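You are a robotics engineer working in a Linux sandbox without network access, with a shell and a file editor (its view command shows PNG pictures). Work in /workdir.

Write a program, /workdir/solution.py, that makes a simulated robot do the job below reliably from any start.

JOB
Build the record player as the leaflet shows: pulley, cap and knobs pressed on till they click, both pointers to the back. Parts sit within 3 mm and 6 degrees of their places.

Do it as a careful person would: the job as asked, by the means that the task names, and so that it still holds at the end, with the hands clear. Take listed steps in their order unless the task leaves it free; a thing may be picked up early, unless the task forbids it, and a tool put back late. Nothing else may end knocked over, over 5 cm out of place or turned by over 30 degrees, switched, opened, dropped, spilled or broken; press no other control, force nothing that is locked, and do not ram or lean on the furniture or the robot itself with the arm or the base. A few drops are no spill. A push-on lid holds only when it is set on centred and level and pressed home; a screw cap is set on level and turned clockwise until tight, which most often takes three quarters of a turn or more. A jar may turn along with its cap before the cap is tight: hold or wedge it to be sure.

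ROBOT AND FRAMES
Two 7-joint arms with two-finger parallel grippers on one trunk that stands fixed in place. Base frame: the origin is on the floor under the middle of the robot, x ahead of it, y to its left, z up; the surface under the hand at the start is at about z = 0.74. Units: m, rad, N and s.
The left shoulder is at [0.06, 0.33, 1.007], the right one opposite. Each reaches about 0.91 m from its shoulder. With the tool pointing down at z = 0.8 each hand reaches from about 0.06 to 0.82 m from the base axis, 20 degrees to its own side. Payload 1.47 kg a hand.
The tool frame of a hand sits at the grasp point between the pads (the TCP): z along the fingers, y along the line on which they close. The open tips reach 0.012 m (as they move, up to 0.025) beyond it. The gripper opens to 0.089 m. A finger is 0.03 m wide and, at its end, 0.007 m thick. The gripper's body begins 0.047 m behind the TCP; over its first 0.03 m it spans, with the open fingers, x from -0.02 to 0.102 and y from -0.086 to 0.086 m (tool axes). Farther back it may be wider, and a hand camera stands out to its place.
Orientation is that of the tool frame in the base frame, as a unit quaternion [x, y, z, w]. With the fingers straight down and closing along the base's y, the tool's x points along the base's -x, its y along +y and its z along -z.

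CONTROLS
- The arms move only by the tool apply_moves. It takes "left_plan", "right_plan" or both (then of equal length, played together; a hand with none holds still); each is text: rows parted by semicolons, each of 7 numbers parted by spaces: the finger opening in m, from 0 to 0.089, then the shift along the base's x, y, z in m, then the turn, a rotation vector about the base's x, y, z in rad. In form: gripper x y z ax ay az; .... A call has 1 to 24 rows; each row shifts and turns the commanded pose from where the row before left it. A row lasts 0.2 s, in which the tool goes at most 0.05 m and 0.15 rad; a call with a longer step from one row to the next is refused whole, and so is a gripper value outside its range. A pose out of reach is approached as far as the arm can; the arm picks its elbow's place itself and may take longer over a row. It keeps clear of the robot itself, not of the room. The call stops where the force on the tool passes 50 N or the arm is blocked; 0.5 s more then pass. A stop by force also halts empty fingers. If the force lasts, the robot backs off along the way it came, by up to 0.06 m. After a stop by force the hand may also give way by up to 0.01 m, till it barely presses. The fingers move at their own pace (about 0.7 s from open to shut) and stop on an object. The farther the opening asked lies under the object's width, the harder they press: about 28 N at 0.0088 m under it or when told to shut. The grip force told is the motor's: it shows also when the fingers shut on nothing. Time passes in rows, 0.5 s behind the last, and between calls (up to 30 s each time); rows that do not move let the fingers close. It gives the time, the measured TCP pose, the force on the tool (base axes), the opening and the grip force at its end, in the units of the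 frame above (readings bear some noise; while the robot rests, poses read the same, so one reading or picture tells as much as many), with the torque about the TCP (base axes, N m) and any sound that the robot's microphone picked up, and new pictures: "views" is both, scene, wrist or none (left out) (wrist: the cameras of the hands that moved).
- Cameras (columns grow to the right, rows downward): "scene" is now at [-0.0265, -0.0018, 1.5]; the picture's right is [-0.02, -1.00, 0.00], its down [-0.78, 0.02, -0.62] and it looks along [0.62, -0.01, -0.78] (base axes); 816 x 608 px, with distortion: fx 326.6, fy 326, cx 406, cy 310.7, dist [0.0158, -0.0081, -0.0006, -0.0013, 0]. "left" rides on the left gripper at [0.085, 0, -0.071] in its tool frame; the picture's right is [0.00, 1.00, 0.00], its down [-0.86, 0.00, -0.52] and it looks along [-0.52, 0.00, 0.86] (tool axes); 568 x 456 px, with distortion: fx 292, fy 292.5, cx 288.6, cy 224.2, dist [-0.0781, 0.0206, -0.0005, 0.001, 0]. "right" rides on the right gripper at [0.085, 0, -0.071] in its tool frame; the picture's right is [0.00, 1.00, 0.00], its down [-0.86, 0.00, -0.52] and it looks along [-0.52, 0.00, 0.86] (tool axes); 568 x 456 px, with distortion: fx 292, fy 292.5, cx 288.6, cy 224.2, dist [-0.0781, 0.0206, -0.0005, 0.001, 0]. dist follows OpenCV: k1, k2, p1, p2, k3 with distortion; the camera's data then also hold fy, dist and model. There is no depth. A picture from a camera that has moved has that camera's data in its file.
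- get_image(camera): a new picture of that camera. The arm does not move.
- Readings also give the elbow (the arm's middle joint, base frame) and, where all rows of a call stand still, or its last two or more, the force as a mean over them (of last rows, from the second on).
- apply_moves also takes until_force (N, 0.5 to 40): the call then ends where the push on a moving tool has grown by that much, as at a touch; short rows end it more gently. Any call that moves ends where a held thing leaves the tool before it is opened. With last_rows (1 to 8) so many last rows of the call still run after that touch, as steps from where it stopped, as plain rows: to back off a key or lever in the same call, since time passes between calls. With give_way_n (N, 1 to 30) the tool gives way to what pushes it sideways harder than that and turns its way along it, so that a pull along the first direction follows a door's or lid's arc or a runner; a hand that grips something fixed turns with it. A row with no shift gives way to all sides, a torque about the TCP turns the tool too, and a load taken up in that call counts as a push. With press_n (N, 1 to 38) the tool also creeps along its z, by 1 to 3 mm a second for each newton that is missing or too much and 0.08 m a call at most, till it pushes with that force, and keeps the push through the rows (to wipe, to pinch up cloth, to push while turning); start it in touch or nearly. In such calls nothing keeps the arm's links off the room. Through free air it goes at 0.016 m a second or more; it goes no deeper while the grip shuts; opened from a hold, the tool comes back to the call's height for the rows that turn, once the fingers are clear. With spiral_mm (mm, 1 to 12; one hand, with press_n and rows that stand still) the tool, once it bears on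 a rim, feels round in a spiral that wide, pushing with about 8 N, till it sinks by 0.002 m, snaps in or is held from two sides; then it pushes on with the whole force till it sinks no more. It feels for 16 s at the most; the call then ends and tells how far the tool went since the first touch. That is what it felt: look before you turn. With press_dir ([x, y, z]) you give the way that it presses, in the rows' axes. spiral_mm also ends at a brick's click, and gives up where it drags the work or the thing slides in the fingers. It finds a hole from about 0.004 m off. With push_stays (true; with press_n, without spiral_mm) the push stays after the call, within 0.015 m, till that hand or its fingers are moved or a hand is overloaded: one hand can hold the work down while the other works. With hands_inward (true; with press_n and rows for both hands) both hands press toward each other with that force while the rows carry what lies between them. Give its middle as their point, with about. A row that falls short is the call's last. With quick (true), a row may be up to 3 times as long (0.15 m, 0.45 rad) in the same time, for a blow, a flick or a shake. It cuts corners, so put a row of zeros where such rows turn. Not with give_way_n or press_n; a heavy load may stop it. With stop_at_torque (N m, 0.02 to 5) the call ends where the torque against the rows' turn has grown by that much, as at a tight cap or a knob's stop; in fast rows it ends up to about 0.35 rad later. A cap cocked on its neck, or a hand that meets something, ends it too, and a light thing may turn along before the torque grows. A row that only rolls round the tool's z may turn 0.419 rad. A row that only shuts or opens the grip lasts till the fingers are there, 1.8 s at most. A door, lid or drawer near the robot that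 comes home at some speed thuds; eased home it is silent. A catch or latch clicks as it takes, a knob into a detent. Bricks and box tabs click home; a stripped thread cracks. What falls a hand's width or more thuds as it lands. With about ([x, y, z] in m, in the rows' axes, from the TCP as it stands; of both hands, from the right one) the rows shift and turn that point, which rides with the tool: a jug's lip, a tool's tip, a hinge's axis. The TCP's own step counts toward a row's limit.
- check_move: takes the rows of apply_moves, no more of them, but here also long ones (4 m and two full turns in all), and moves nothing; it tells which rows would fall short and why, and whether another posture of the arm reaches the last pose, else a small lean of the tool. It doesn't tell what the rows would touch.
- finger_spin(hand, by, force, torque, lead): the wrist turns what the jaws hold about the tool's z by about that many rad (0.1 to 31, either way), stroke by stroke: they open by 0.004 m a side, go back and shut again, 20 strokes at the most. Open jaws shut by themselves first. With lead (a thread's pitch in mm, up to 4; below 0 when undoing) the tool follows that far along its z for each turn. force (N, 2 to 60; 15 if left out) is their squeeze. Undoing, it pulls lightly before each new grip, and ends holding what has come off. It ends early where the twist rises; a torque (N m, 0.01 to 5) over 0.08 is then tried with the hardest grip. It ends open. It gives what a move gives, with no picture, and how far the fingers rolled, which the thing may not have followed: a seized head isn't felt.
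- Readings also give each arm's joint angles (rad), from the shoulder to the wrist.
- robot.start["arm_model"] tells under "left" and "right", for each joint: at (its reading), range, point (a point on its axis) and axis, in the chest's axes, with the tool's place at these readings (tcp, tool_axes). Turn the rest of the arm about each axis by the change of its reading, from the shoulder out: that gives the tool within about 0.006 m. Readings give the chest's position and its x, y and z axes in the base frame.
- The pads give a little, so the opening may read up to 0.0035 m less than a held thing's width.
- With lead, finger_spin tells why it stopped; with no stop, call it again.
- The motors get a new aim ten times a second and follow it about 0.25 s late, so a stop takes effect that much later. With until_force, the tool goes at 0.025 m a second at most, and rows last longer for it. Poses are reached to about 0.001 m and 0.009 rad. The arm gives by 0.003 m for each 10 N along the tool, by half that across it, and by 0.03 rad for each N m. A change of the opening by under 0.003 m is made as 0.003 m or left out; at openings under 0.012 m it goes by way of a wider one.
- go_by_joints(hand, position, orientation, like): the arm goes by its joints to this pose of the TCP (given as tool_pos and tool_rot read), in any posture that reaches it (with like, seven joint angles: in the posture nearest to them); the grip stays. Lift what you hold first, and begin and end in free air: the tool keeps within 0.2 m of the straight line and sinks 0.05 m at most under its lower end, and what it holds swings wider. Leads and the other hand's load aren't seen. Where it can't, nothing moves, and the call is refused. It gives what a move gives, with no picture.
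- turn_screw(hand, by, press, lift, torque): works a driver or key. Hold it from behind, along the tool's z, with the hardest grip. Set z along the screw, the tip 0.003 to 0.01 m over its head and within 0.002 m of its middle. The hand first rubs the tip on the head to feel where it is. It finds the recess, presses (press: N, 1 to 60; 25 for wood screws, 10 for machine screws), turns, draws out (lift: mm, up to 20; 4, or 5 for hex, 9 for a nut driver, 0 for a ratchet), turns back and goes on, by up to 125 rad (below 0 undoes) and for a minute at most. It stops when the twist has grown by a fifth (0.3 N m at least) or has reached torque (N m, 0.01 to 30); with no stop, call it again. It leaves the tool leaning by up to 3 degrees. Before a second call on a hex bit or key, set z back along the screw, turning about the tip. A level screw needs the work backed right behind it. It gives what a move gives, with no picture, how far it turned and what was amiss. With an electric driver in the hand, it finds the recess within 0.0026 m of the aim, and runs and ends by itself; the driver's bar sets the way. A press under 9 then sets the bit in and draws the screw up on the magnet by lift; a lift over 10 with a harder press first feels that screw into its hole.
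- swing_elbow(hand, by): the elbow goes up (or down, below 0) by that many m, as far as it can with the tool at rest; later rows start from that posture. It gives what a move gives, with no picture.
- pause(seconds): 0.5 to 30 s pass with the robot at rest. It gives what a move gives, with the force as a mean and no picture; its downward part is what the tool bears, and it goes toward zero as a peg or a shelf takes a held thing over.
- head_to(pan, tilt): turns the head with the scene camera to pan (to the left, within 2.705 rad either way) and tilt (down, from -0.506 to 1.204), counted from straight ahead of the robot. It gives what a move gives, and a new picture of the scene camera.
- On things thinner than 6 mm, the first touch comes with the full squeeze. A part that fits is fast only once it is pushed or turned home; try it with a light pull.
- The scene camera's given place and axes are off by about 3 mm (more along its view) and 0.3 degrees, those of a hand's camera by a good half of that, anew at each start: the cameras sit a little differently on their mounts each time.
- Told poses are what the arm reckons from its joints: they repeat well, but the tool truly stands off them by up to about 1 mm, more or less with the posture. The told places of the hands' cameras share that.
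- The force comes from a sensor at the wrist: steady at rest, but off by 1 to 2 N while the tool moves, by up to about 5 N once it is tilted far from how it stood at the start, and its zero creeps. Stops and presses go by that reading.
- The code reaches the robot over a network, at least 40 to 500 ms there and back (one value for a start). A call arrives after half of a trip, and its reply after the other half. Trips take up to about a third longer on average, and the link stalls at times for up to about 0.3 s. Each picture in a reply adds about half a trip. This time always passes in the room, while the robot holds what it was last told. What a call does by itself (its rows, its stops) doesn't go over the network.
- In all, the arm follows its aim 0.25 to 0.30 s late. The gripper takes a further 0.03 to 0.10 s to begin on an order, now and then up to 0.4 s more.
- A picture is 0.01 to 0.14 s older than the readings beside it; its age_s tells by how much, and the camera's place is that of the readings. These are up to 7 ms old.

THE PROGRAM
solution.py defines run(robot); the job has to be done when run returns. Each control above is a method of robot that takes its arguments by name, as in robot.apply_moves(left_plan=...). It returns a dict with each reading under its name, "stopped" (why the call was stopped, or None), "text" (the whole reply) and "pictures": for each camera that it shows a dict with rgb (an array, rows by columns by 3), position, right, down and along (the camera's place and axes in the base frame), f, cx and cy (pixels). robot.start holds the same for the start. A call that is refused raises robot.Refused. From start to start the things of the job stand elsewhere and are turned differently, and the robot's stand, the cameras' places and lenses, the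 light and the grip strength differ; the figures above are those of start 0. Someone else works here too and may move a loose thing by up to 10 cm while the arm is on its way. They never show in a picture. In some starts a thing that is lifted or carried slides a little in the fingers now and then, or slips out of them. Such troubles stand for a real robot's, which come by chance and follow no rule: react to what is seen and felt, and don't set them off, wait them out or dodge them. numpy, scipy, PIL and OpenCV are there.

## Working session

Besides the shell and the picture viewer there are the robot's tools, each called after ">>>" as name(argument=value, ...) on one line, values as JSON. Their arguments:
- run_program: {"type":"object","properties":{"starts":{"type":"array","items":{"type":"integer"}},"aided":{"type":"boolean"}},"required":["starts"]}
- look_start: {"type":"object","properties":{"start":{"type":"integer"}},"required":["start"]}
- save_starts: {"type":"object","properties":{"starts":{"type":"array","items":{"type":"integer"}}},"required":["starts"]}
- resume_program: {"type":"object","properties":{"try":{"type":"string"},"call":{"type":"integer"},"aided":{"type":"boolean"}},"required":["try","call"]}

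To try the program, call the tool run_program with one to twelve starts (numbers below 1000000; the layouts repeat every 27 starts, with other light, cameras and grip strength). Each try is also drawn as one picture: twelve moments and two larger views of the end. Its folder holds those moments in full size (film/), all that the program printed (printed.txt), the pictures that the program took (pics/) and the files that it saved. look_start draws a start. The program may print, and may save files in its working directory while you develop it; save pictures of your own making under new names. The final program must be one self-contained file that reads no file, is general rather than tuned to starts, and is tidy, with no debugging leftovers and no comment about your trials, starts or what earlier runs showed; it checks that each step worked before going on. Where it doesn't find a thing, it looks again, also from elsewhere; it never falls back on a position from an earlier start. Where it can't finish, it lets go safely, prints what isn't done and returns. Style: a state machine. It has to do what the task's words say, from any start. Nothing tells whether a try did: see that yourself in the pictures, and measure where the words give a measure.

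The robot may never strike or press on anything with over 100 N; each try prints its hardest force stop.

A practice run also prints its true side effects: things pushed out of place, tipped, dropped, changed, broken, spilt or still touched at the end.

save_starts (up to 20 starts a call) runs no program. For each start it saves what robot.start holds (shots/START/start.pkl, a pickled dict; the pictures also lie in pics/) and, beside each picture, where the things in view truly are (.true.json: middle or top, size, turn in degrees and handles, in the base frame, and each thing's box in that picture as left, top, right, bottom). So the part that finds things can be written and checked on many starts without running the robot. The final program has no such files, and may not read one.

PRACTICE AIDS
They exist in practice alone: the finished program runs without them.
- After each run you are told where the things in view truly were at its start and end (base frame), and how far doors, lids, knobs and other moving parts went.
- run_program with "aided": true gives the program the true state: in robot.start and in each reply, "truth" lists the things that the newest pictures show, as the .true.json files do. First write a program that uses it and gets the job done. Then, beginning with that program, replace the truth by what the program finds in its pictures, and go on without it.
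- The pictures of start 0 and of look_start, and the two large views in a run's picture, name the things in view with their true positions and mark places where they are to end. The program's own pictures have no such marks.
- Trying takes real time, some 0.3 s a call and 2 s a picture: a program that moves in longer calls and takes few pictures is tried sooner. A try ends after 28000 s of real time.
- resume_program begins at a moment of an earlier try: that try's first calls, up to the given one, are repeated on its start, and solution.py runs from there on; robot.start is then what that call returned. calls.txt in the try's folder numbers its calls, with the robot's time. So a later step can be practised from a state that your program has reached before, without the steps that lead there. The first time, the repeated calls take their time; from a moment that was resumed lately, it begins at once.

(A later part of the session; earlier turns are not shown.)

View /workdir/v/chk.png

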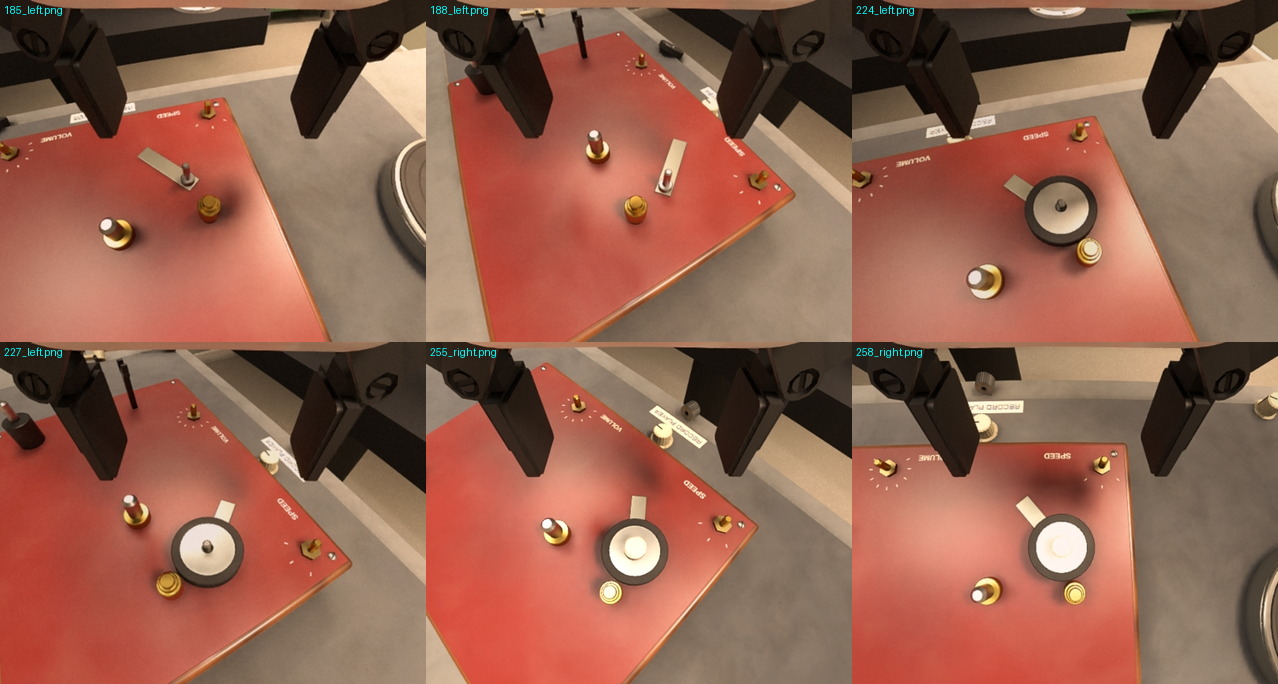

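```bash
cd /workdir; cat src/z_main.py; cat src/m_bench.py
```

```text
# ------------------------------------------------------- the state machine

State = Enum("State", "CALIBRATE SURVEY LOCATE PLAN CLEAR NUDGE PICK CARRY SEAT STAGE CHECK PRESS TURN RECOVER END")


class Assembly:
    """Each state is a method that does its work, checks it and gives the next state.

    A step goes LOCATE, PLAN, PICK, CARRY, SEAT, CHECK, and PRESS if the part is to click. A part
    that cannot go straight onto its pin is first stood up or put into the open (STAGE), freed of
    another (CLEAR) or pushed out of a corner (NUDGE). At the end what does not click, and the first
    knob, is checked again.
    """

    # How much of its patience with a step it spends on each visit to a state.
    PATIENCE = 120
    EFFORT = {State.CALIBRATE: 20, State.SURVEY: 20, State.LOCATE: 1, State.CLEAR: 3, State.NUDGE: 3,
              State.CHECK: 3, State.PRESS: 5, State.TURN: 10, State.RECOVER: 3}

    def __init__(self, robot):
        self.bench = Bench(robot)
        self.link, self.hands = self.bench.link, self.bench.hands
        self.agenda = [(step, State.LOCATE) for step in STEPS] + [(step, State.CHECK) for step in STEPS[3:-1]]
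        self.clicked, self.surveys = set(), 0
        self.part = self.move = self.holding = self.trouble = None
        self.begin((None, "deck", None), State.CALIBRATE)

    def run(self):
        state = State.CALIBRATE
        while state is not State.END and (self.holding or self.patient):
            self.visits[state] += 1
            try:
                state = getattr(self, state.name.lower())()
            except Trouble as trouble:
                print(f"{self.name}: {trouble}")
                self.trouble, state = trouble, State.RECOVER
        self.finish()

    def begin(self, step, state):
        self.kind, self.name, self.seat_pose = step
        self.fallback, self.top, self.misses, self.views = state, np.zeros(3), [], []
        self.visits, self.clicks_before = Counter(), np.inf
        for hand in self.hands:
            hand.shunned = []
        self.bench.placed.pop(self.name, None)
        return state

    @property
    def patient(self):
        return sum(effort * self.visits[state] for state, effort in self.EFFORT.items()) < self.PATIENCE

    @property
    def fast(self):
        """Whether the part of this step has clicked home."""
        return self.kind.clicks and (self.name in self.clicked or self.link.clicks > self.clicks_before)

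    def calibrate(self):
        """Find the deck with the scene camera, then let each hand measure it with its own."""
        bench, deck, attempt = self.bench, None, self.visits[State.CALIBRATE]
        for hand in self.hands:
            hand.deck = Pose(p=(2, 0, DECK_HEIGHT))
            bench.park(hand)
        for pan, tilt in ((0, 0.9), (0.35, 1.0), (-0.35, 1.0), (0, 0.7)):
            deck = deck or find_deck(View(self.link.call("head_to", pan=pan, tilt=tilt)["pictures"]["scene"]))
        if deck is None:
            raise Trouble("it is not in sight")
        for hand in self.hands:
            hand.deck, hand.mount = deck, np.zeros(6)
        ends = (-0.025, 0.075, 0.01), (-0.02, -0.06, 0.01)
        for hand, (near, far) in zip(self.hands, (ends, ends[::-1])):
            views = []
            for spot, distance, pitch in ((near, 0.22, 20), (near, 0.15, -10), (near, 0.15, 30), (near, 0.15, -10),
                                          (far, 0.15, 10)):
                view = bench.look_at(hand, spot, distance + 0.01 * attempt, pitch * DEG, views * (spot is near))
                views += [view] if view else []
                if view and len(views) == 1:
                    calibrate(hand, views)
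            if len(views) < 3 or min(calibrate(hand, views)) < 0.43 - 0.02 * attempt:
                raise Trouble(f"the {hand.side} camera does not make out its fittings")
            self.hands[1].deck = hand.deck
        self.begin(*self.agenda.pop(0))
        return State.SURVEY

    def survey(self):
        self.bench.fallen |= {self.kind} if self.surveys else set()
        self.surveys += 1
        self.bench.survey(self.surveys - 1)
        return State.LOCATE

    def missed(self, part):
        return sum(length(part.middle - place) < 0.03 for place in self.misses)

    def locate(self):
        """Look closely at the likeliest place of the part until it is seen for sure."""
        def promise(part):
            return part.merit * 0.4 ** self.missed(part) * (1 if part in bench.loose else 0.5)

        bench, self.fallback = self.bench, State.LOCATE
        lead = max((part for part in bench.fits if part.kind is self.kind), key=promise, default=None)
        if lead is None or promise(lead) < 0.25 * self.kind.sure:
            self.misses = []
            return State.SURVEY
        self.views = bench.close_views(lead, -10 * DEG, self.views if self.missed(lead) else ())
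        found = bench.search(self.views, bench.near(lead.middle, 0.05), 6)
        found = [part for part in found if part.kind is self.kind and part in bench.loose]
        bar = self.kind.sure * max(0.9 ** (self.missed(lead) + self.surveys - 1), 0.65)
        self.part = max(found, key=promise, default=None)
        if self.part and self.part.merit > bar:
            self.part.aim(self.views)
            self.part.turn_up(3 * self.top + Z + off_board(self.part.middle))
            return State.PLAN
        self.misses.append(lead.middle)
        if not found and lead.merit > self.kind.sure:
            bench.look_round(lead.middle)
        return State.LOCATE

    def plan(self):
        """Choose hand, hold and goal, and ask the robot whether it reaches them."""
        bench, part = self.bench, self.part
        wanted, fast = part.kind is self.kind, self.fast
        if not fast and any(other.covers(part) for other in bench.neighbours(part)):
            return State.CLEAR
        seat = self.seat_pose if wanted else next(seat for kind, _, seat in STEPS if kind is part.kind)
        planner = Planner(self.hands, part, seat, bench.ground, bench.around(part))
        for _ in range(12):
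            self.move = planner.best(may_seat=wanted, may_stage=not fast)
            if self.move is None:
                break
            if bench.reaches(self.move):
                return State.PICK
        if fast:
            raise Trouble("no hand gets to turn it")
        return State.CLEAR if wanted and bench.neighbours(part) else State.NUDGE

    def clear(self):
        """Turn to a part that is in the way, so as to put it aside first."""
        bench = self.bench
        other = max(bench.neighbours(self.part), key=lambda other: other.covers(self.part))
        self.views = bench.close_views(other, -10 * DEG)
        found = bench.search(self.views, bench.near(other.middle, 0.05), 6)
        found = [part for part in found if part.kind is other.kind and part in bench.loose]
        if not found:
            return State.LOCATE
        self.part = min(found, key=lambda part: length(part.middle - other.middle))
        self.part.aim(self.views)
        return State.PLAN

    def nudge(self):
        """Push a part that offers no hold into the open, with the side of the shut fingers."""
        bench, part = self.bench, self.part
        push = None if part.pinned else pushing(self.hands, part, bench.ground, bench.around(part))
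        if push is None:
            self.misses.append(part.middle)
            raise Trouble(f"no hold on the {part.kind.name} is in reach")
        shift = bench.push(*push)
        bench.forget(part)
        self.expect(part.kind, part.pose.moved(shift))
        return State.LOCATE

    def pick(self):
        """Make sure that the part is still there, feel down round it and grip it."""
        bench, move, hand = self.bench, self.move, self.move.hand
        hand.grip(move.handle.width + SPARE)
        bench.travel(hand, move.take.moved(HOVER * upward(move.take)))
        part = recognise(self.part, hand.look(), 0.45 * 0.6 ** self.missed(self.part))
        if part is None:
            self.misses.append(self.part.middle)
            raise Trouble(f"the {self.part.kind.name} is no longer where it was")
        move.correct(part)
        if not bench.spares_wrist(hand, move.take) or not bench.reaches(move, from_here=True):
            hand.shunned.append(move.take)
            raise Trouble("the arm's posture does not suit the move")
        hand.slide(move.take.moved(0.7 * HOVER * upward(move.take)))
        if not hand.descend(move.take):
            hand.shunned.append(move.take)
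            raise Trouble("the fingers met something on the way down", part.middle)
        hand.grip(move.handle.least - 9 * MM)
        if not move.held:
            hand.shunned.append(move.take)
            self.misses.append(self.part.middle)
            width = hand.width
            self.let_go()
            raise Trouble(f"the fingers closed to {width / MM:.0f} mm, which does not fit the {part.kind.name}")
        bench.forget(self.part)
        self.holding, move.take = move, hand.pose
        return State.TURN if self.fast else State.CARRY

    def carry(self):
        bench, move, hand = self.bench, self.move, self.move.hand
        stopped = (hand.slide(hand.aimed.moved(bench.way_out(move)), 0.012)
                   or hand.follow(bench.route(hand, hand.pose, move.put.raised(HOVER), move.load)))
        if stopped or not move.held:
            raise Trouble(f"carrying failed: {stopped or 'the part has left the fingers'}")
        if not bench.spares_wrist(hand, move.put):
            hand.shunned.append(move.put)
            raise Trouble("the wrist would come down on the table")
        return State.SEAT if move.seats else State.STAGE

    def seat(self):
        """Lower the part onto its pin. Where it sticks, let the pin guide it; where it bears on top, feel round."""
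        def way_left():
            return hand.pose.p[2] - move.put.p[2]

        move, hand, mouth = self.move, self.move.hand, self.kind.depth - 2 * MM
        self.clicks_before = self.link.clicks
        for _ in range(4):
            hand.feel(hand.aimed.raised(-way_left() - 4 * MM))
            before = way_left()
            if before < 2.5 * MM or self.fast or not move.held:
                break
            hand.press(8, give_way_n=1)
            if way_left() > max(before - 0.5 * MM, mouth - MM) and not self.fast:
                hand.press(10, spiral_mm=4)
            hand.rise(1.5 * MM)
        if (way_left() > mouth or length(hand.pose.p[:2] - move.put.p[:2]) > 7 * MM) and not self.fast:
            hand.shunned.append(move.put)
            raise Trouble("it does not go onto its pin")
        self.let_go()
        return State.CHECK

    def stage(self):
        """Put the part down where it can be taken better."""
        move, hand = self.move, self.move.hand
        hand.feel(move.put.raised(-5 * MM), 2)
        if hand.pose.p[2] - move.put.p[2] > 8 * MM:
            hand.shunned.append(move.put)
            raise Trouble("something is in the way where the part was to stand", move.put(move.grasp.p))
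        self.let_go()
        self.expect(move.part.kind, move.put @ move.grasp)
        return State.LOCATE

    def expect(self, kind, pose):
        """Take a part to be at a place until pictures tell otherwise."""
        self.bench.revise(found=[Part(kind, pose, 8 * kind.sure, 0.5)])
        self.misses, self.top = [], pose.axis * (kind is self.kind)

    def let_go(self):
        move, hand = self.move, self.move.hand
        hand.grip(move.handle.width + SPARE)
        self.holding = None
        hand.slide(hand.pose.moved(HOVER * upward(hand.pose)), 0.012)

    def inspect(self, fast):
        """Whether the part is seen on its pin, at a first look or at a second one from other sides."""
        kind, seat, self.views = self.kind, self.seat_pose, []
        for pitch in (0, 20):
            self.views += self.bench.close_views(Part(kind, seat), pitch * DEG, self.views)
            lifts = [0] if fast else np.arange(0, kind.depth + 3 * MM, 3 * MM)
            fits = [refine(kind, seat.raised(lift), self.views) for lift in lifts]
            self.part = max(fits, key=lambda part: part.merit)
            self.part.aim(self.views)
            if self.part.merit > 0.7 * kind.sure and self.part.on_pin(seat, (5.5 if kind.clicks else 2.7) * MM):
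                return True
        return False

    def check(self):
        """See whether the part sits as it should, and what is left to do to it."""
        bench, kind, seat = self.bench, self.kind, self.seat_pose
        self.fallback, fast = State.CHECK, self.fast
        self.clicked |= {self.name} if fast else set()
        self.part = Part(kind, seat, kind.sure)
        bench.revise(found=[self.part])
        sits = (fast and not kind.aimed) or self.inspect(fast) or fast
        bench.forget(Part(kind, seat))
        straight = not kind.aimed or abs(self.part.pose.yaw) < (2.5 + 0.7 * self.visits[State.TURN]) * DEG
        if not sits or not (straight or kind.clicks):
            print(f"{self.name}: it does not sit as it should")
            self.expect(kind, self.part.pose)
            return State.LOCATE
        if kind.clicks and not fast:
            return State.PRESS
        if not straight:
            return State.PLAN
        bench.placed[self.name] = Part(kind, seat)
        bench.revise()
        return self.begin(*self.agenda.pop(0)) if self.agenda else State.END

    def press(self):
        """Press the part home with the tips of the shut fingers."""
        bench, self.clicks_before = self.bench, self.link.clicks
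        touch = touching(self.hands, self.seat_pose(self.kind.height * Z), bench.relief)
        if not touch or not bench.touch(*touch):
            raise Trouble("no hand gets to press on it")
        hand = touch[0]
        hand.press(min(20 + 6 * self.visits[State.PRESS], 38))
        hand.rise(HOVER)
        if not self.fast and self.visits[State.PRESS] > 3:
            print(f"{self.name}: no click was heard, but it goes no further")
            self.clicked.add(self.name)
        return State.CHECK

    def turn(self):
        """Turn a knob that is fast on its shaft until it points to the back."""
        hand = self.move.hand
        angles = np.linspace(0, -self.part.pose.yaw, int(abs(self.part.pose.yaw) / 0.1) + 2)[1:]
        hand.follow(self.seat_pose @ Pose(yawed(angles)) @ self.seat_pose.inv @ hand.aimed)
        self.let_go()
        return State.CHECK

    def recover(self):
        """Get the working hand empty and into free air, and look at any place that was not as expected."""
        hand, move = self.bench.working, self.holding
        try:
            if move:
                self.put_back(move)
            elif hand:
                hand.rise(HOVER)
            if self.trouble.place is not None:
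                self.bench.look_round(self.trouble.place)
        except Trouble as trouble:
            print(f"{self.name}: {trouble}")
            self.holding = None
        return self.fallback

    def put_back(self, move):
        """Set down what the hand still holds where it came from, or note where it has fallen."""
        bench, hand, kind = self.bench, move.hand, move.part.kind
        hand.hold_still()
        held = move.held
        if held and length(hand.pose.p - move.take.p) > 3 * MM:
            hand.rise(HOVER)
            if not hand.follow(bench.route(hand, hand.pose, move.take.raised(HOVER), move.load)):
                hand.feel(move.take.raised(-2 * MM), 2)
        pose = hand.pose @ move.grasp
        self.let_go()
        if not self.fast:
            self.expect(kind, pose.raised(-bench.relief.gap(pose(kind.skin))))
        if not held:
            hand.rise(HOVER)
            bench.fallen.add(kind)
            bench.look_round(pose(kind.centre))

    def finish(self):
        try:
            if self.bench.working:
                self.bench.park(self.bench.working)
        except Trouble as trouble:
            print(f"the hand is not clear: {trouble}")
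        undone = [name for _, name, _ in STEPS if name not in self.bench.placed]
        print("Not done: " + ", ".join(undone) if undone else "The record player is built.")


def run(robot):
    Assembly(robot).run()


# --------------------------------------------- what is known about the parts

class Bench(Cell):
    """The cell with its parts: every likely fit of a loose one, and those that are on their seats."""

    EVERYWHERE = np.array([(TABLE_EDGE, 0.2), (-0.58, 0.58)])
    STATIONS = [(0.06, 0.25), (0.04, 0.41), (-0.15, 0.41), (-0.13, 0.24), (-0.19, 0.08)]

    def __init__(self, robot):
        super().__init__(robot)
        self.fits, self.loose, self.placed, self.ground = [], [], {}, GROUND
        self.fallen = set()

    def around(self, part):
        """The relief of everything but one part."""
        others = [other for other in self.loose if other is not part] + list(self.placed.values())
        return FIXED.plus([(other.kind.shape, other.pose) for other in others])

    def neighbours(self, part):
        """The loose parts near one, the nearest first."""
        gaps = {other: other.distance(part.pose(part.kind.skin)).min() for other in self.loose if other is not part}
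        return sorted((other for other in gaps if gaps[other] < 0.035), key=gaps.get)

    def way_out(self, move):
        """The shift that lifts a gripped part: straight up, or slanting where it would graze something."""
        def cost(shift):
            way = (points + np.linspace(0.1, 1, 10)[:, None, None] * shift).reshape(-1, 3)
            gaps = np.min([shape.distance(pose.inv(way)) for shape, pose in things], 0)
            return lack(gaps.reshape(10, -1).min(1), 2.5 * MM).sum() + length(shift[:2]) / (10 * MM)

        part, hand = move.part, [shape.skin(6 * MM) for shape in gripper(move.handle.width, move.handle.width)]
        points = np.vstack([part.pose(part.kind.shape.skin(part.kind.radius / 5)), *map(move.take, hand)])
        points = points[points[:, 2] < max(part.middle[2], 0) + 0.04]
        things = [(shape, Pose()) for shape in (BASES, FITTINGS, BOARD_STAND)]
        things += [(other.kind.shape, other.pose) for other in self.loose + list(self.placed.values())]
        if part.pinned or cost(HOVER * Z) < 0.7:
            return HOVER * Z
        return min(HOVER * (Z + square(0.4, 0.2)), key=cost)

    def revise(self, gone=(), found=()):
        """Forget some fits and take in others."""
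        fits, placed = [part for part in self.fits if part not in gone] + list(found), list(self.placed.values())
        self.fits = [part for kind in KINDS for part in choose([part for part in fits if part.kind is kind], placed)]
        self.loose = choose([part for part in self.fits if part.merit > 0.6 * part.kind.sure])
        flat = [part for part in placed + self.loose if part.kind is PLATTER or (part.kind is WHEEL and part in placed)]
        self.ground = GROUND.plus([(part.kind.shape, part.pose) for part in flat])
        self.relief = self.around(None)

    def forget(self, part):
        self.revise(gone=[other for other in self.fits if other.overlaps(part)])

    def search(self, views, area, tries):
        """Replace what was known of an area by what the views show; gives the new fits."""
        kinds = {kind for kind, name, _ in STEPS if name not in self.placed}
        seen = [part for part in self.fits if (np.diff(area - part.middle[:2, None] > 0).all()
                                               and best_views(views, part.middle))]
        found = candidates(kinds, views, area, self.ground, tries)
        found += [settle(part.kind, part.pose, best_views(views, part.middle), self.ground)
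                  for part in seen if part in self.loose]
        for kind in (kinds & self.fallen) - {part.kind for part in found if part.merit > 1.5 * part.kind.sure}:
            found += toppled(kind, views, area, self.ground)
        sure = [part for part in found if part.merit > part.kind.sure]
        stale = [part for part in self.fits if any(new.kind is part.kind and new.overlaps(part) for new in sure)]
        self.revise(seen + stale, found)
        return found

    def near(self, place, reach):
        return np.clip(place[:2, None] + (-reach, reach), *self.EVERYWHERE.T[:, :, None])

    def survey(self, turn):
        """Look over the whole table; on later turns from other places, and over the deck too."""
        views = []
        for hand in sorted(self.hands, key=lambda hand: hand is not self.working):
            stations = np.array(self.STATIONS + [(0.0, 0.06), (-0.05, 0.52)] * (turn > 0))
            stations += 0.03 * min(turn, 1) * yawed(2.1 * turn)[:2, 0]
            own = [self.look_at(hand, (x, hand.sign * y, self.ground.height(np.array([x, y]))),
                                0.26 - 0.02 * min(turn, 3), (20, -10)[turn % 2] * DEG) for x, y in stations]
            views += [view for view in own if view]
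            tints = [view.yellowness(square(0.38, 0.02) * (0.3, 1, 0) + BOARD * Z) for view in own if view]
            hand.tint = np.median(np.concatenate(tints)) if tints else hand.tint
        self.search(views, self.EVERYWHERE, 3 + 2 * min(turn, 1))

    def views_of(self, target, distance, pitch, count=2, earlier=()):
        """Pictures of a point from different sides, by the hand that gets them most easily."""
        def effort(hand):
            costs = self.viewpoints(hand, target, distance, pitch)[1]
            return np.r_[costs, np.full(12, 50)][:12].mean() - (hand is self.working)

        views = []
        for hand in sorted(self.hands, key=effort):
            for _ in range(count - len(views)):
                view = self.look_at(hand, target, distance, pitch, views + list(earlier))
                views += [view] if view else []
        if not views:
            raise Trouble("neither hand gets a view of the place")
        return views

    def close_views(self, part, pitch, earlier=()):
        size = np.ptp(part.kind.skin[:, 0])
        return self.views_of(part.pose(part.kind.centre), 0.2 if size > 0.1 else 0.14, pitch, earlier=earlier)

    def look_round(self, place):
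        """Search the surroundings of a place from which a part has gone."""
        below = np.r_[place[:2], self.ground.height(place)]
        self.search(self.views_of(below, 0.27, 0.0, 3), self.near(place, 0.16), 4)
```

```bash
cd /workdir; cat src/c_models.py; python - <<'E'
from PIL import Image
im=Image.open('runs/038_start240/film/11_805s.png'); print(im.size)
w,h=im.size
im.crop((int(w*.2),int(h*.2),int(w*.7),int(h*.65))).resize((1224,820),Image.LANCZOS).save('v/end240.png')
E
```

```text
# ------------------------------------------------- the things of the job

DECK_HEIGHT = 0.811
BOARD, TABLE, TABLE_EDGE = -60 * MM, -71 * MM, -233 * MM
MOTOR, STUD, SPINDLE = (5, 93, 0), (-24, 84.7, 0), (5, 35, 0)
PILLAR, FORK, SPEED, VOLUME = (66, -100, 0), (-39, -100, 0), (-86, 116, 0), (-86, -52, 0)
PEG = (29, 0, 9)
CORNERS = [(1, 1), (1, -1), (-1, -1), (-1, 1), (1, 1)]


def add_arm_stand(shape, y, base, top):
    """A pillar with its pin and the fork that goes with it; top is the pillar's shoulder."""
    shape.cone(base, top, 11.9, at=(PILLAR[0], y, 0)).pin(top, top + 16.5, 4, 1.4, at=(PILLAR[0], y, 0))
    xs = (FORK[0] - 3, FORK[0] + 3)
    shape.block(xs, (y - 3, y + 3), (base, top + 10), step=3).block(xs, (y - 7.8, y + 7.8), (top + 10, top + 13))
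    for side in (-1, 1):
        shape.block(xs, (y + side * 5.2, y + side * 7.8), (top + 13, top + 21.7))
    return shape


def deck_fittings():
    shape = Shape()
    shape.cone(0, 3.5, 5.9, at=MOTOR).pin(3.5, 15.8, 2, 0.8, at=MOTOR)
    shape.cone(1.8, 5.9, 4.7, at=STUD).pin(5.9, 21.9, 2.5, 0.9, at=STUD)
    shape.cone(0, 7.8, 8.8, at=SPINDLE).pin(7.8, 24.8, 5, 2, at=SPINDLE)
    for shaft in (SPEED, VOLUME):
        nut = yawed(np.arange(7) * 60 * DEG)[:, :, 0] * 7.1 + shaft
        shape.pin(2.9, 13.2, 2.9, 0.8, at=shaft).line(*(nut + 2.9 * Z))
    strap = [(25.5 * x, 5.6 * y, 1.8) for x, y in CORNERS]
    shape.line(*Pose(yawed(40 * DEG), (-39.2, 71.9, 0))(np.array(strap)), step=2.5)
    return add_arm_stand(shape, PILLAR[1], 0, 24)


FITTINGS = deck_fittings()
BOARD_STAND = add_arm_stand(Shape(), -344, -60, -54)
LABEL = Shape(1).line(*[(-187.2 + 8.3 * x, 42.3 * y, -60) for x, y in CORNERS])
BASES = Shape(4).block((-110, 110), (-140, 140), (-60, 0)).block((-200, 140), (-390, 390), (-71, -60))


class Handle:
    """A place to grip a part, in mm: the line from start to end is to lie between the pads.

    They close along the given direction, or else from any side of that line. They stay above the
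    part's own face at the height floor, or else above its lowest point; pitch limits the tool's lean.
    Where the part may turn between the pads, they may close from its width down to least.
    """

    def __init__(self, width, start, end, closing=None, floor=0, pitch=70, cost=0, least=None):
        start, end = np.array(start) * MM, np.array(end) * MM
        self.width, self.least = width * MM, (least or width) * MM
        self.closing, self.floor, self.pitch, self.cost = closing, floor * MM, pitch * DEG, cost
        self.middle, self.axis, self.half = (start + end) / 2, unit(end - start), length(end - start) / 2


class Kind:
    """A kind of part. Its frame has the origin in the mouth of its bore and z along the bore.

    It goes depth mm onto its pin, may lie at these tilts, and counts as seen from the merit sure on.
    It may click home, have to be aimed, be the same from both ends, or be hollow underneath by so many mm.
    """

    def __init__(self, name, shape, handles, depth, sure, tilts=(), core=None,
                 clicks=False, aimed=False, reversible=False, hollow=0):
        self.name, self.shape, self.handles, self.sure, self.core = name, shape, handles, sure, core or shape
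        self.depth, self.tilts, self.hollow = depth * MM, np.array(tilts) * DEG, hollow * MM
        self.clicks, self.aimed, self.reversible = clicks, aimed, reversible
        self.skin = shape.skin(4 * MM if len(shape.points) > 400 else 2 * MM)
        self.height, self.radius = self.skin[:, 2].max(), shape.halves[0, 0]
        self.middle, self.centre = Z * self.height / 2, (self.skin.min(0) + self.skin.max(0)) / 2


def round_handles(radius, band, height):
    return [Handle(2 * radius, band[0] * Z, band[1] * Z), Handle(height, 0 * Z, height * Z, closing=Z, cost=3)]


def arm_hub(tube):
    """The pickup arm's hub and tail, and its tube up to so far from the hub."""
    shape = Shape().pin(0, 25, 11, 1).block((8, 40), (-7, 7), (4.8, 8.8)).pin(8.8, 21.3, 2.5, 0.8, at=(PEG[0], 0, 0))
    return shape.cone(-tube, -10, 3.1, at=(0, 0, 18.2), frame=rot(Y * 90 * DEG), rims=(), step=2.5)


def pickup_arm():
    shape = arm_hub(128)
    shape.block((-159.6, -128), (-7.8, 7.8), (12.7, 21.7)).block((-151.8, -146.8), (-20, -7.8), (20.4, 21.9))
    return shape.block((-156, -140), (-5, 5), (7, 12.7), drawn=False)


def add_boss(shape):
    """The boss in the middle of the platter."""
    return shape.cone(23.5, 36.2, 19.1, step=2).cone(36.2, 37.7, 19.1, 18.2, rims=(1,), step=2)


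BOSS, HUB = add_boss(Shape(2)), Shape().pin(0, 25, 11, 1)

PULLEY = Kind("pulley", Shape(1).cone(0, 12, 6.5).cone(12, 15, 5, rims=(1,)).cone(15, 18, 3.8, rims=(1,)).ring(2.3, 0),
              round_handles(6.5, (0, 12), 18), depth=12, sure=27, tilts=(40, 90, 180), clicks=True)
WHEEL = Kind("idler wheel", Shape(2).cone(0.8, 9.2, 21.6).ring(16.5, 9.6).ring(3.1, 9.5),
             round_handles(21.5, (0, 9), 9), depth=16, sure=50, tilts=(15, 28), reversible=True)
CAP = Kind("cap", Shape(1).pin(0.2, 9.4, 7, 0.8).ring(2.8, 0),
           round_handles(7, (0, 8.7), 9.5), depth=6.7, sure=22, tilts=(40, 90, 180), clicks=True)
PLATTER = Kind("platter", add_boss(Shape(4).cone(0, 20.9, 84.5).cone(20.9, 22.7, 80.1, rims=(1,))),
               [Handle(38, 23 * Z, 37 * Z, floor=23, pitch=30)], depth=17, sure=300, hollow=18)
ARM = Kind("pickup arm", pickup_arm(),
           [Handle(22, 0 * Z, 24 * Z, closing=Y, pitch=45), Handle(25, 0 * Z, 25 * Z, closing=Z, pitch=45, cost=3),
            *(Handle(6.2, (x - 12, 0, 18.2), (x + 12, 0, 18.2), pitch=25, cost=-x / 20) for x in (-40, -65, -95))],
           depth=16.5, sure=80, aimed=True, core=arm_hub(40))
WEIGHT = Kind("counterweight", Shape().cone(0.5, 14.6, 10.7).ring(3.2, 0.2).ring(3.2, 14.8),
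              round_handles(11, (0, 15), 15), depth=12.3, sure=21, tilts=(42, 90), reversible=True)
KNOB = Kind("knob", Shape().cone(0, 17, 10.8, rims=(1,)).cone(17, 18, 10.8, 9.8, rims=(1,))
            .ring(14, 1.9).ring(3.3, 0),
            round_handles(11, (0, 17), 18), depth=10.2, sure=21, tilts=(38, 90, 180), clicks=True, aimed=True)
KINDS = [PULLEY, WHEEL, CAP, PLATTER, ARM, WEIGHT, KNOB]

# The leaflet's steps: what goes on, and where its origin ends up.
STEPS = [(kind, name, Pose(p=(np.array(place) + Z * z) * MM)) for kind, name, place, z in (
    (PULLEY, "pulley", MOTOR, 3.8), (WHEEL, "idler wheel", STUD, 6), (CAP, "cap", STUD, 15.2),
    (PLATTER, "platter", SPINDLE, 8), (ARM, "pickup arm", PILLAR, 24),
    (WEIGHT, "counterweight", np.add(PILLAR, PEG), 24),
    (KNOB, "volume knob", VOLUME, 3), (KNOB, "speed knob", SPEED, 3))]


# -------------------------------------------------------------- the gripper

OPEN = 0.089
PAD_HALF, TIPS = 15 * MM, 20 * MM * Z
CAMERA = Pose(rot(-31.15 * DEG * Y) @ yawed(90 * DEG), (0.085, 0, -0.071))


def tip_reach(width):
    """How far the finger tips stand out beyond the tool's origin; they swing forward as they shut."""
    return np.sqrt(0.0547 ** 2 - (0.035 - (OPEN - width) / 2) ** 2) - 0.0293


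@lru_cache(maxsize=None)
def gripper(opening, width):
    """The pads and the rest of a hand, open by so much and as long as it gets when it shuts to width."""
    inner, tip = opening / 2 / MM, tip_reach(width) / MM
    pads, body = Shape(), Shape()
    for side in (-1, 1):
        pads.block((-15, 15), (side * inner, side * (inner + 7)), (tip - 11, tip), drawn=False)
        pads.block((-15, 15), (side * inner, side * (inner + 12.5)), (tip - 40, tip - 11), drawn=False)
        body.block((-12, 12), (side * (inner + 3), side * (inner + 26)), (tip - 52, tip - 30), drawn=False)
        body.block((-16, 16), (side * (0.6 * inner + 8), side * (0.65 * inner + 58)), (-80, tip - 52), drawn=False)
    body.block((-20, 27), (-52, 52), (-77, -47), drawn=False).block((-38, 38), (-52, 52), (-150, -77), drawn=False)
    body.block((-55, -28), (-18, 18), (-120, -80), drawn=False).block((38, 110), (-25, 25), (-150, -67), drawn=False)
    return pads, body.cone(-290, -150, 46, rims=())
(640, 400)
```

View /workdir/v/end240.png

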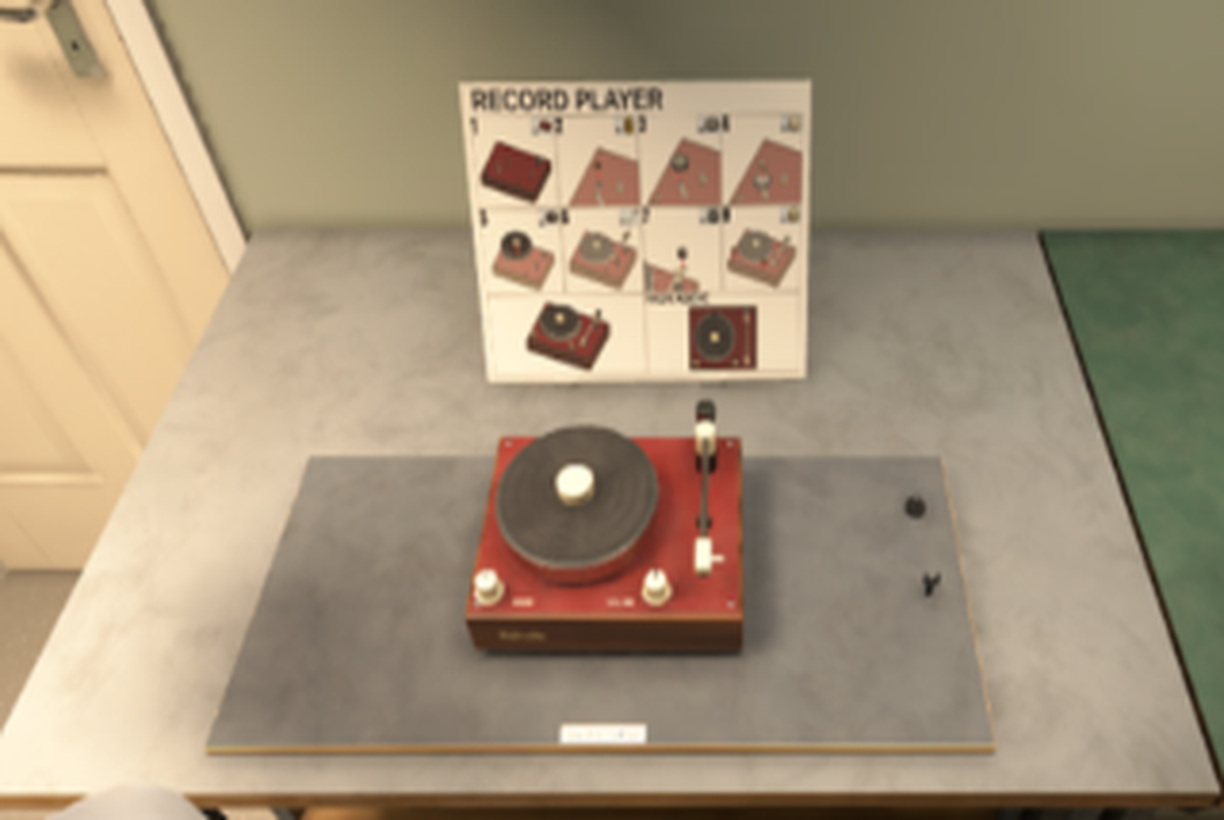

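>>> run_program(starts=[244,246,247,248,249,250,251,252,253,254,255,256])

```text
start 244: the program ran to its end; ended at 632 s after 435 calls; force stops 0; side effects: none; picture: runs/039_start244/film.png
truly, at the start (base frame, m): idler wheel middle [0.716, -0.057, 0.755], turned 149.0 degrees; platter middle [0.685, 0.451, 0.77], turned -67.0 degrees; pickup arm middle [0.452, -0.078, 0.761], turned -159.0 degrees; counterweight middle [0.542, -0.144, 0.758], turned -31.0 degrees; motor pulley middle [0.751, -0.313, 0.746], turned 32.0 degrees; idler cap middle [0.703, -0.154, 0.756], turned 162.0 degrees; pointer knob middle [0.547, 0.462, 0.76], turned 166.0 degrees; pointer knob middle [0.414, 0.286, 0.753], turned 103.0 degrees; record player plinth middle [0.627, 0.125, 0.804], turned -90.0 degrees; grey job board middle [0.597, 0.125, 0.759], turned -90.0 degrees
truly, at the end (base frame, m): platter middle [0.632, 0.16, 0.838], turned -87.0 degrees; pickup arm middle [0.633, 0.021, 0.847], turned -90.0 degrees; counterweight middle [0.723, 0.026, 0.852], turned -51.0 degrees; pointer knob middle [0.541, 0.073, 0.823], turned -91.0 degrees; pointer knob middle [0.541, 0.241, 0.823], turned -89.0 degrees; valve carton middle [0.662, -0.808, 0.752], turned -10.0 degrees
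platter: the platter is no longer where it was
The record player is built.

start 246: the program ran to its end; ended at 614 s after 406 calls; force stops 0; side effects: none; picture: runs/039_start246/film.png
truly, at the start (base frame, m): idler wheel middle [0.528, -0.1, 0.755], turned -5.0 degrees; platter middle [0.699, 0.383, 0.77], turned -81.0 degrees; pickup arm middle [0.593, -0.302, 0.761], turned -179.0 degrees; counterweight middle [0.721, -0.4, 0.747], turned 65.0 degrees; motor pulley middle [0.493, -0.155, 0.757], turned -61.0 degrees; idler cap middle [0.67, -0.432, 0.745], turned 133.0 degrees; pointer knob middle [0.689, 0.222, 0.76], turned 60.0 degrees; pointer knob middle [0.542, 0.217, 0.76], turned 25.0 degrees; record player plinth middle [0.677, 0.025, 0.804], turned -90.0 degrees; grey job board middle [0.647, 0.025, 0.759], turned -90.0 degrees
truly, at the end (base frame, m): platter middle [0.683, 0.06, 0.838], turned -111.0 degrees; pickup arm middle [0.683, -0.08, 0.847], turned -90.0 degrees; counterweight middle [0.772, -0.074, 0.852], turned 145.0 degrees; pointer knob middle [0.591, 0.141, 0.823], turned -88.0 degrees; pointer knob middle [0.591, -0.027, 0.823], turned -92.0 degrees
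The record player is built.

start 247: the program ran to its end; ended at 751 s after 535 calls; force stops 0; side effects: none; picture: runs/039_start247/film.png
truly, at the start (base frame, m): idler wheel middle [0.435, -0.225, 0.755], turned -110.0 degrees; platter middle [0.581, 0.314, 0.77], turned -151.0 degrees; pickup arm middle [0.703, -0.358, 0.761], turned -80.0 degrees; counterweight middle [0.679, -0.296, 0.758], turned -130.0 degrees; motor pulley middle [0.51, -0.473, 0.746], turned 20.0 degrees; idler cap middle [0.686, -0.331, 0.756], turned -7.0 degrees; pointer knob middle [0.437, 0.217, 0.76], turned 166.0 degrees; pointer knob middle [0.479, 0.018, 0.76], turned 128.0 degrees; record player plinth middle [0.627, -0.025, 0.804], turned -90.0 degrees; grey job board middle [0.597, -0.025, 0.759], turned -90.0 degrees
truly, at the end (base frame, m): platter middle [0.632, 0.01, 0.838], turned 180.0 degrees; pickup arm middle [0.633, -0.129, 0.847], turned -90.0 degrees; counterweight middle [0.722, -0.125, 0.852], turned -87.0 degrees; pointer knob middle [0.541, -0.077, 0.823], turned -91.0 degrees; pointer knob middle [0.541, 0.091, 0.823], turned -88.0 degrees
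platter: carrying failed: stopped in row 3 (left hand): the held thing left the tool; the commanded pose is now the measured one
counterweight: carrying failed: stopped in row 1 (right hand): the held thing left the tool; the commanded pose is now the measured one
counterweight: carrying failed: stopped in row 4 (right hand): the held thing left the tool; the commanded pose is now the measured one
The record player is built.

start 248: the program ran to its end; ended at 686 s after 459 calls; force stops 0; side effects: none; picture: runs/039_start248/film.png
truly, at the start (base frame, m): idler wheel middle [0.689, -0.288, 0.755], turned -63.0 degrees; platter middle [0.66, 0.313, 0.77], turned -152.0 degrees; pickup arm middle [0.76, -0.285, 0.764], turned -86.0 degrees; counterweight middle [0.766, -0.192, 0.758], turned -123.0 degrees; motor pulley middle [0.522, 0.092, 0.757], turned -21.0 degrees; idler cap middle [0.499, -0.246, 0.756], turned -66.0 degrees; pointer knob middle [0.482, 0.241, 0.76], turned 137.0 degrees; pointer knob middle [0.455, 0.006, 0.749], turned -107.0 degrees; record player plinth middle [0.677, -0.025, 0.804], turned -90.0 degrees; grey job board middle [0.647, -0.025, 0.759], turned -90.0 degrees
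truly, at the end (base frame, m): platter middle [0.683, 0.01, 0.838], turned -171.0 degrees; pickup arm middle [0.683, -0.129, 0.847], turned -90.0 degrees; counterweight middle [0.772, -0.125, 0.852], turned 167.0 degrees; pointer knob middle [0.591, -0.077, 0.823], turned -91.0 degrees; pointer knob middle [0.591, 0.091, 0.823], turned -90.0 degrees
The record player is built.

start 249: the program ran to its end; ended at 647 s after 418 calls; force stops 0; side effects: none; picture: runs/039_start249/film.png
truly, at the start (base frame, m): idler wheel middle [0.485, -0.023, 0.755], turned -126.0 degrees; platter middle [0.717, 0.451, 0.77], turned 66.0 degrees; pickup arm middle [0.516, 0.045, 0.761], turned -173.0 degrees; counterweight middle [0.634, -0.182, 0.758], turned -11.0 degrees; motor pulley middle [0.565, -0.197, 0.757], turned -139.0 degrees; idler cap middle [0.525, 0.215, 0.756], turned 80.0 degrees; pointer knob middle [0.458, 0.256, 0.749], turned 164.0 degrees; pointer knob middle [0.499, 0.425, 0.76], turned -38.0 degrees; record player plinth middle [0.677, 0.125, 0.804], turned -90.0 degrees; grey job board middle [0.647, 0.125, 0.759], turned -90.0 degrees
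truly, at the end (base frame, m): platter middle [0.682, 0.16, 0.838], turned 36.0 degrees; pickup arm middle [0.683, 0.02, 0.847], turned -90.0 degrees; counterweight middle [0.772, 0.026, 0.852], turned -61.0 degrees; pointer knob middle [0.591, 0.073, 0.823], turned -89.0 degrees; pointer knob middle [0.591, 0.241, 0.823], turned -91.0 degrees
The record player is built.

start 250: the program ran to its end; ended at 861 s after 545 calls; force stops 0; side effects: none; picture: runs/039_start250/film.png
truly, at the start (base frame, m): idler wheel middle [0.455, -0.198, 0.755], turned 8.0 degrees; platter middle [0.461, 0.476, 0.77], turned 124.0 degrees; pickup arm middle [0.338, -0.204, 0.761], turned -139.0 degrees; counterweight middle [0.518, -0.141, 0.758], turned -88.0 degrees; motor pulley middle [0.293, 0.124, 0.757], turned 117.0 degrees; idler cap middle [0.519, -0.075, 0.756], turned 122.0 degrees; pointer knob middle [0.24, 0.061, 0.76], turned 31.0 degrees; pointer knob middle [0.235, 0.204, 0.76], turned 35.0 degrees; record player plinth middle [0.427, 0.125, 0.804], turned -90.0 degrees; grey job board middle [0.397, 0.125, 0.759], turned -90.0 degrees
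truly, at the end (base frame, m): platter middle [0.432, 0.16, 0.838], turned 86.0 degrees; pickup arm middle [0.433, 0.02, 0.847], turned -90.0 degrees; counterweight middle [0.522, 0.025, 0.852], turned -105.0 degrees; pointer knob middle [0.341, 0.241, 0.823], turned -92.0 degrees; pointer knob middle [0.341, 0.073, 0.823], turned -91.0 degrees; valve carton middle [0.462, -0.808, 0.752], turned -10.0 degrees; brown mailer left inner wall middle [0.347, -0.907, 0.741], turned to -0.0 degrees (shut 90.0, open 0.0)
truly, parts that move: brown mailer left inner wall turns from 90 (shut) to 0 (open) degrees: -0 at the start, -0 to -0 on the way, -0 at the end
pulley: carrying failed: stopped in row 4 (left hand): the held thing left the tool; the commanded pose is now the measured one
pulley: carrying failed: stopped in row 5 (left hand): the held thing left the tool; the commanded pose is now the measured one
platter: carrying failed: stopped in row 7 (left hand): the held thing left the tool; the commanded pose is now the measured one
The record player is built.

start 251: the program ran to its end; ended at 593 s after 401 calls; force stops 0; side effects: none; picture: runs/039_start251/film.png
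truly, at the start (base frame, m): idler wheel middle [0.432, -0.043, 0.755], turned -20.0 degrees; platter middle [0.612, 0.488, 0.77], turned 146.0 degrees; pickup arm middle [0.661, -0.234, 0.754], turned 127.0 degrees; counterweight middle [0.615, -0.06, 0.758], turned 18.0 degrees; motor pulley middle [0.539, -0.073, 0.757], turned 21.0 degrees; idler cap middle [0.751, -0.01, 0.756], turned 8.0 degrees; pointer knob middle [0.443, 0.462, 0.76], turned 138.0 degrees; pointer knob middle [0.455, 0.252, 0.76], turned -159.0 degrees; record player plinth middle [0.627, 0.175, 0.804], turned -90.0 degrees; grey job board middle [0.597, 0.175, 0.759], turned -90.0 degrees
truly, at the end (base frame, m): platter middle [0.632, 0.21, 0.838], turned 126.0 degrees; pickup arm middle [0.633, 0.07, 0.847], turned -89.0 degrees; counterweight middle [0.722, 0.076, 0.852], turned 10.0 degrees; pointer knob middle [0.541, 0.291, 0.823], turned -90.0 degrees; pointer knob middle [0.541, 0.123, 0.823], turned -89.0 degrees; brown mailer left inner wall middle [0.547, -0.856, 0.741], turned to -0.0 degrees (shut 90.0, open 0.0); valve carton middle [0.662, -0.758, 0.752], turned -10.0 degrees; brown mailer left wall top middle [0.547, -0.888, 0.741], turned to -0.0 degrees (shut 90.0, open 0.0)
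truly, parts that move: brown mailer left inner wall turns from 90 (shut) to 0 (open) degrees: -0 at the start, -0 to -0 on the way, -0 at the end; brown mailer left wall top turns from 90 (shut) to 0 (open) degrees: -0 at the start, -0 to -0 on the way, -0 at the end
pulley: the pulley is no longer where it was
The record player is built.

start 252: the program ran to its end; ended at 693 s after 431 calls; force stops 0; side effects: none; picture: runs/039_start252/film.png
truly, at the start (base frame, m): idler wheel middle [0.805, -0.417, 0.744], turned -163.0 degrees; platter middle [0.739, 0.336, 0.77], turned -9.0 degrees; pickup arm middle [0.563, -0.299, 0.761], turned 122.0 degrees; counterweight middle [0.52, -0.206, 0.758], turned -74.0 degrees; motor pulley middle [0.486, -0.147, 0.757], turned -124.0 degrees; idler cap middle [0.512, -0.246, 0.756], turned -4.0 degrees; pointer knob middle [0.467, 0.269, 0.751], turned 90.0 degrees; pointer knob middle [0.503, -0.016, 0.76], turned -152.0 degrees; record player plinth middle [0.677, 0.025, 0.804], turned -90.0 degrees; grey job board middle [0.647, 0.025, 0.759], turned -90.0 degrees
truly, at the end (base frame, m): platter middle [0.682, 0.06, 0.838], turned -29.0 degrees; pickup arm middle [0.683, -0.079, 0.847], turned -90.0 degrees; counterweight middle [0.772, -0.075, 0.852], turned -131.0 degrees; pointer knob middle [0.591, 0.141, 0.823], turned -90.0 degrees; pointer knob middle [0.591, -0.027, 0.823], turned -92.0 degrees
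The record player is built.

start 253: the program ran to its end; ended at 789 s after 543 calls; force stops 0; side effects: none; picture: runs/039_start253/film.png
truly, at the start (base frame, m): idler wheel middle [0.423, 0.099, 0.754], turned 32.0 degrees; platter middle [0.719, 0.468, 0.77], turned 92.0 degrees; pickup arm middle [0.626, -0.292, 0.75], turned 82.0 degrees; counterweight middle [0.443, -0.096, 0.758], turned -21.0 degrees; motor pulley middle [0.488, -0.021, 0.757], turned -110.0 degrees; idler cap middle [0.69, -0.095, 0.756], turned -45.0 degrees; pointer knob middle [0.455, 0.49, 0.76], turned 81.0 degrees; pointer knob middle [0.485, 0.081, 0.76], turned 113.0 degrees; record player plinth middle [0.627, 0.125, 0.804], turned -90.0 degrees; grey job board middle [0.597, 0.125, 0.759], turned -90.0 degrees
truly, at the end (base frame, m): platter middle [0.632, 0.161, 0.838], turned 61.0 degrees; pickup arm middle [0.633, 0.02, 0.847], turned -90.0 degrees; counterweight middle [0.722, 0.025, 0.852], turned -62.0 degrees; pointer knob middle [0.541, 0.073, 0.823], turned -90.0 degrees; pointer knob middle [0.541, 0.241, 0.823], turned -91.0 degrees; valve carton middle [0.662, -0.808, 0.752], turned -10.0 degrees
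platter: carrying failed: stopped in row 3 (left hand): the held thing left the tool; the commanded pose is now the measured one
speed knob: carrying failed: stopped in row 1 (left hand): the held thing left the tool; the commanded pose is now the measured one
The record player is built.

start 254: the program ran to its end; ended at 592 s after 410 calls; force stops 0; side effects: none; picture: runs/039_start254/film.png
truly, at the start (base frame, m): idler wheel middle [0.679, -0.325, 0.744], turned 5.0 degrees; platter middle [0.781, 0.434, 0.77], turned 143.0 degrees; pickup arm middle [0.751, -0.221, 0.757], turned 0.0 degrees; counterweight middle [0.585, -0.103, 0.758], turned -173.0 degrees; motor pulley middle [0.505, -0.054, 0.746], turned -106.0 degrees; idler cap middle [0.536, 0.195, 0.756], turned -143.0 degrees; pointer knob middle [0.513, 0.425, 0.749], turned -48.0 degrees; pointer knob middle [0.601, 0.454, 0.76], turned 140.0 degrees; record player plinth middle [0.727, 0.125, 0.804], turned -90.0 degrees; grey job board middle [0.697, 0.125, 0.759], turned -90.0 degrees
truly, at the end (base frame, m): platter middle [0.732, 0.16, 0.838], turned 110.0 degrees; pickup arm middle [0.733, 0.021, 0.847], turned -90.0 degrees; counterweight middle [0.822, 0.025, 0.852], turned -173.0 degrees; pointer knob middle [0.641, 0.241, 0.823], turned -91.0 degrees; pointer knob middle [0.641, 0.073, 0.823], turned -90.0 degrees
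platter: the platter is no longer where it was
The record player is built.

start 255: the program ran to its end; ended at 612 s after 435 calls; force stops 0; side effects: none; picture: runs/039_start255/film.png
truly, at the start (base frame, m): idler wheel middle [0.514, -0.081, 0.755], turned -96.0 degrees; platter middle [0.555, 0.491, 0.77], turned -149.0 degrees; pickup arm middle [0.412, -0.199, 0.761], turned -178.0 degrees; counterweight middle [0.368, -0.14, 0.758], turned 3.0 degrees; motor pulley middle [0.392, -0.013, 0.757], turned -118.0 degrees; idler cap middle [0.322, 0.118, 0.747], turned -94.0 degrees; pointer knob middle [0.549, 0.303, 0.76], turned -40.0 degrees; pointer knob middle [0.485, 0.333, 0.76], turned -27.0 degrees; record player plinth middle [0.527, 0.125, 0.804], turned -90.0 degrees; grey job board middle [0.497, 0.125, 0.759], turned -90.0 degrees
truly, at the end (base frame, m): platter middle [0.532, 0.16, 0.838], turned 171.0 degrees; pickup arm middle [0.533, 0.021, 0.847], turned -90.0 degrees; counterweight middle [0.622, 0.025, 0.852], turned 53.0 degrees; pointer knob middle [0.441, 0.241, 0.823], turned -90.0 degrees; pointer knob middle [0.441, 0.073, 0.823], turned -92.0 degrees; valve carton middle [0.562, -0.808, 0.752], turned -10.0 degrees; brown mailer left inner wall middle [0.447, -0.906, 0.741], turned to -0.0 degrees (shut 90.0, open 0.0)
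truly, parts that move: brown mailer left inner wall turns from 90 (shut) to 0 (open) degrees: -0 at the start, -0 to -0 on the way, -0 at the end
The record player is built.

start 256: the program ran to its end; ended at 702 s after 447 calls; force stops 0; side effects: none; picture: runs/039_start256/film.png
truly, at the start (base frame, m): idler wheel middle [0.768, -0.016, 0.755], turned -68.0 degrees; platter middle [0.684, 0.521, 0.77], turned -89.0 degrees; pickup arm middle [0.619, -0.156, 0.761], turned 100.0 degrees; counterweight middle [0.542, -0.017, 0.758], turned -102.0 degrees; motor pulley middle [0.658, -0.034, 0.757], turned -102.0 degrees; idler cap middle [0.622, -0.075, 0.756], turned 149.0 degrees; pointer knob middle [0.496, 0.34, 0.76], turned 93.0 degrees; pointer knob middle [0.499, 0.231, 0.76], turned -110.0 degrees; record player plinth middle [0.677, 0.175, 0.804], turned -90.0 degrees; grey job board middle [0.647, 0.175, 0.759], turned -90.0 degrees
truly, at the end (base frame, m): platter middle [0.682, 0.21, 0.838], turned -110.0 degrees; pickup arm middle [0.683, 0.071, 0.847], turned -91.0 degrees; counterweight middle [0.772, 0.074, 0.852], turned -151.0 degrees; pointer knob middle [0.591, 0.123, 0.823], turned -89.0 degrees; pointer knob middle [0.591, 0.291, 0.823], turned -89.0 degrees; brown mailer left inner wall middle [0.597, -0.857, 0.741], turned to -0.0 degrees (shut 90.0, open 0.0)
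truly, parts that move: brown mailer left inner wall turns from 90 (shut) to 0 (open) degrees: -0 at the start, -0 to -0 on the way, -0 at the end
pulley: carrying failed: stopped in row 7 (right hand): the held thing left the tool; the commanded pose is now the measured one
idler wheel: the idler wheel is no longer where it was
The record player is built.
```

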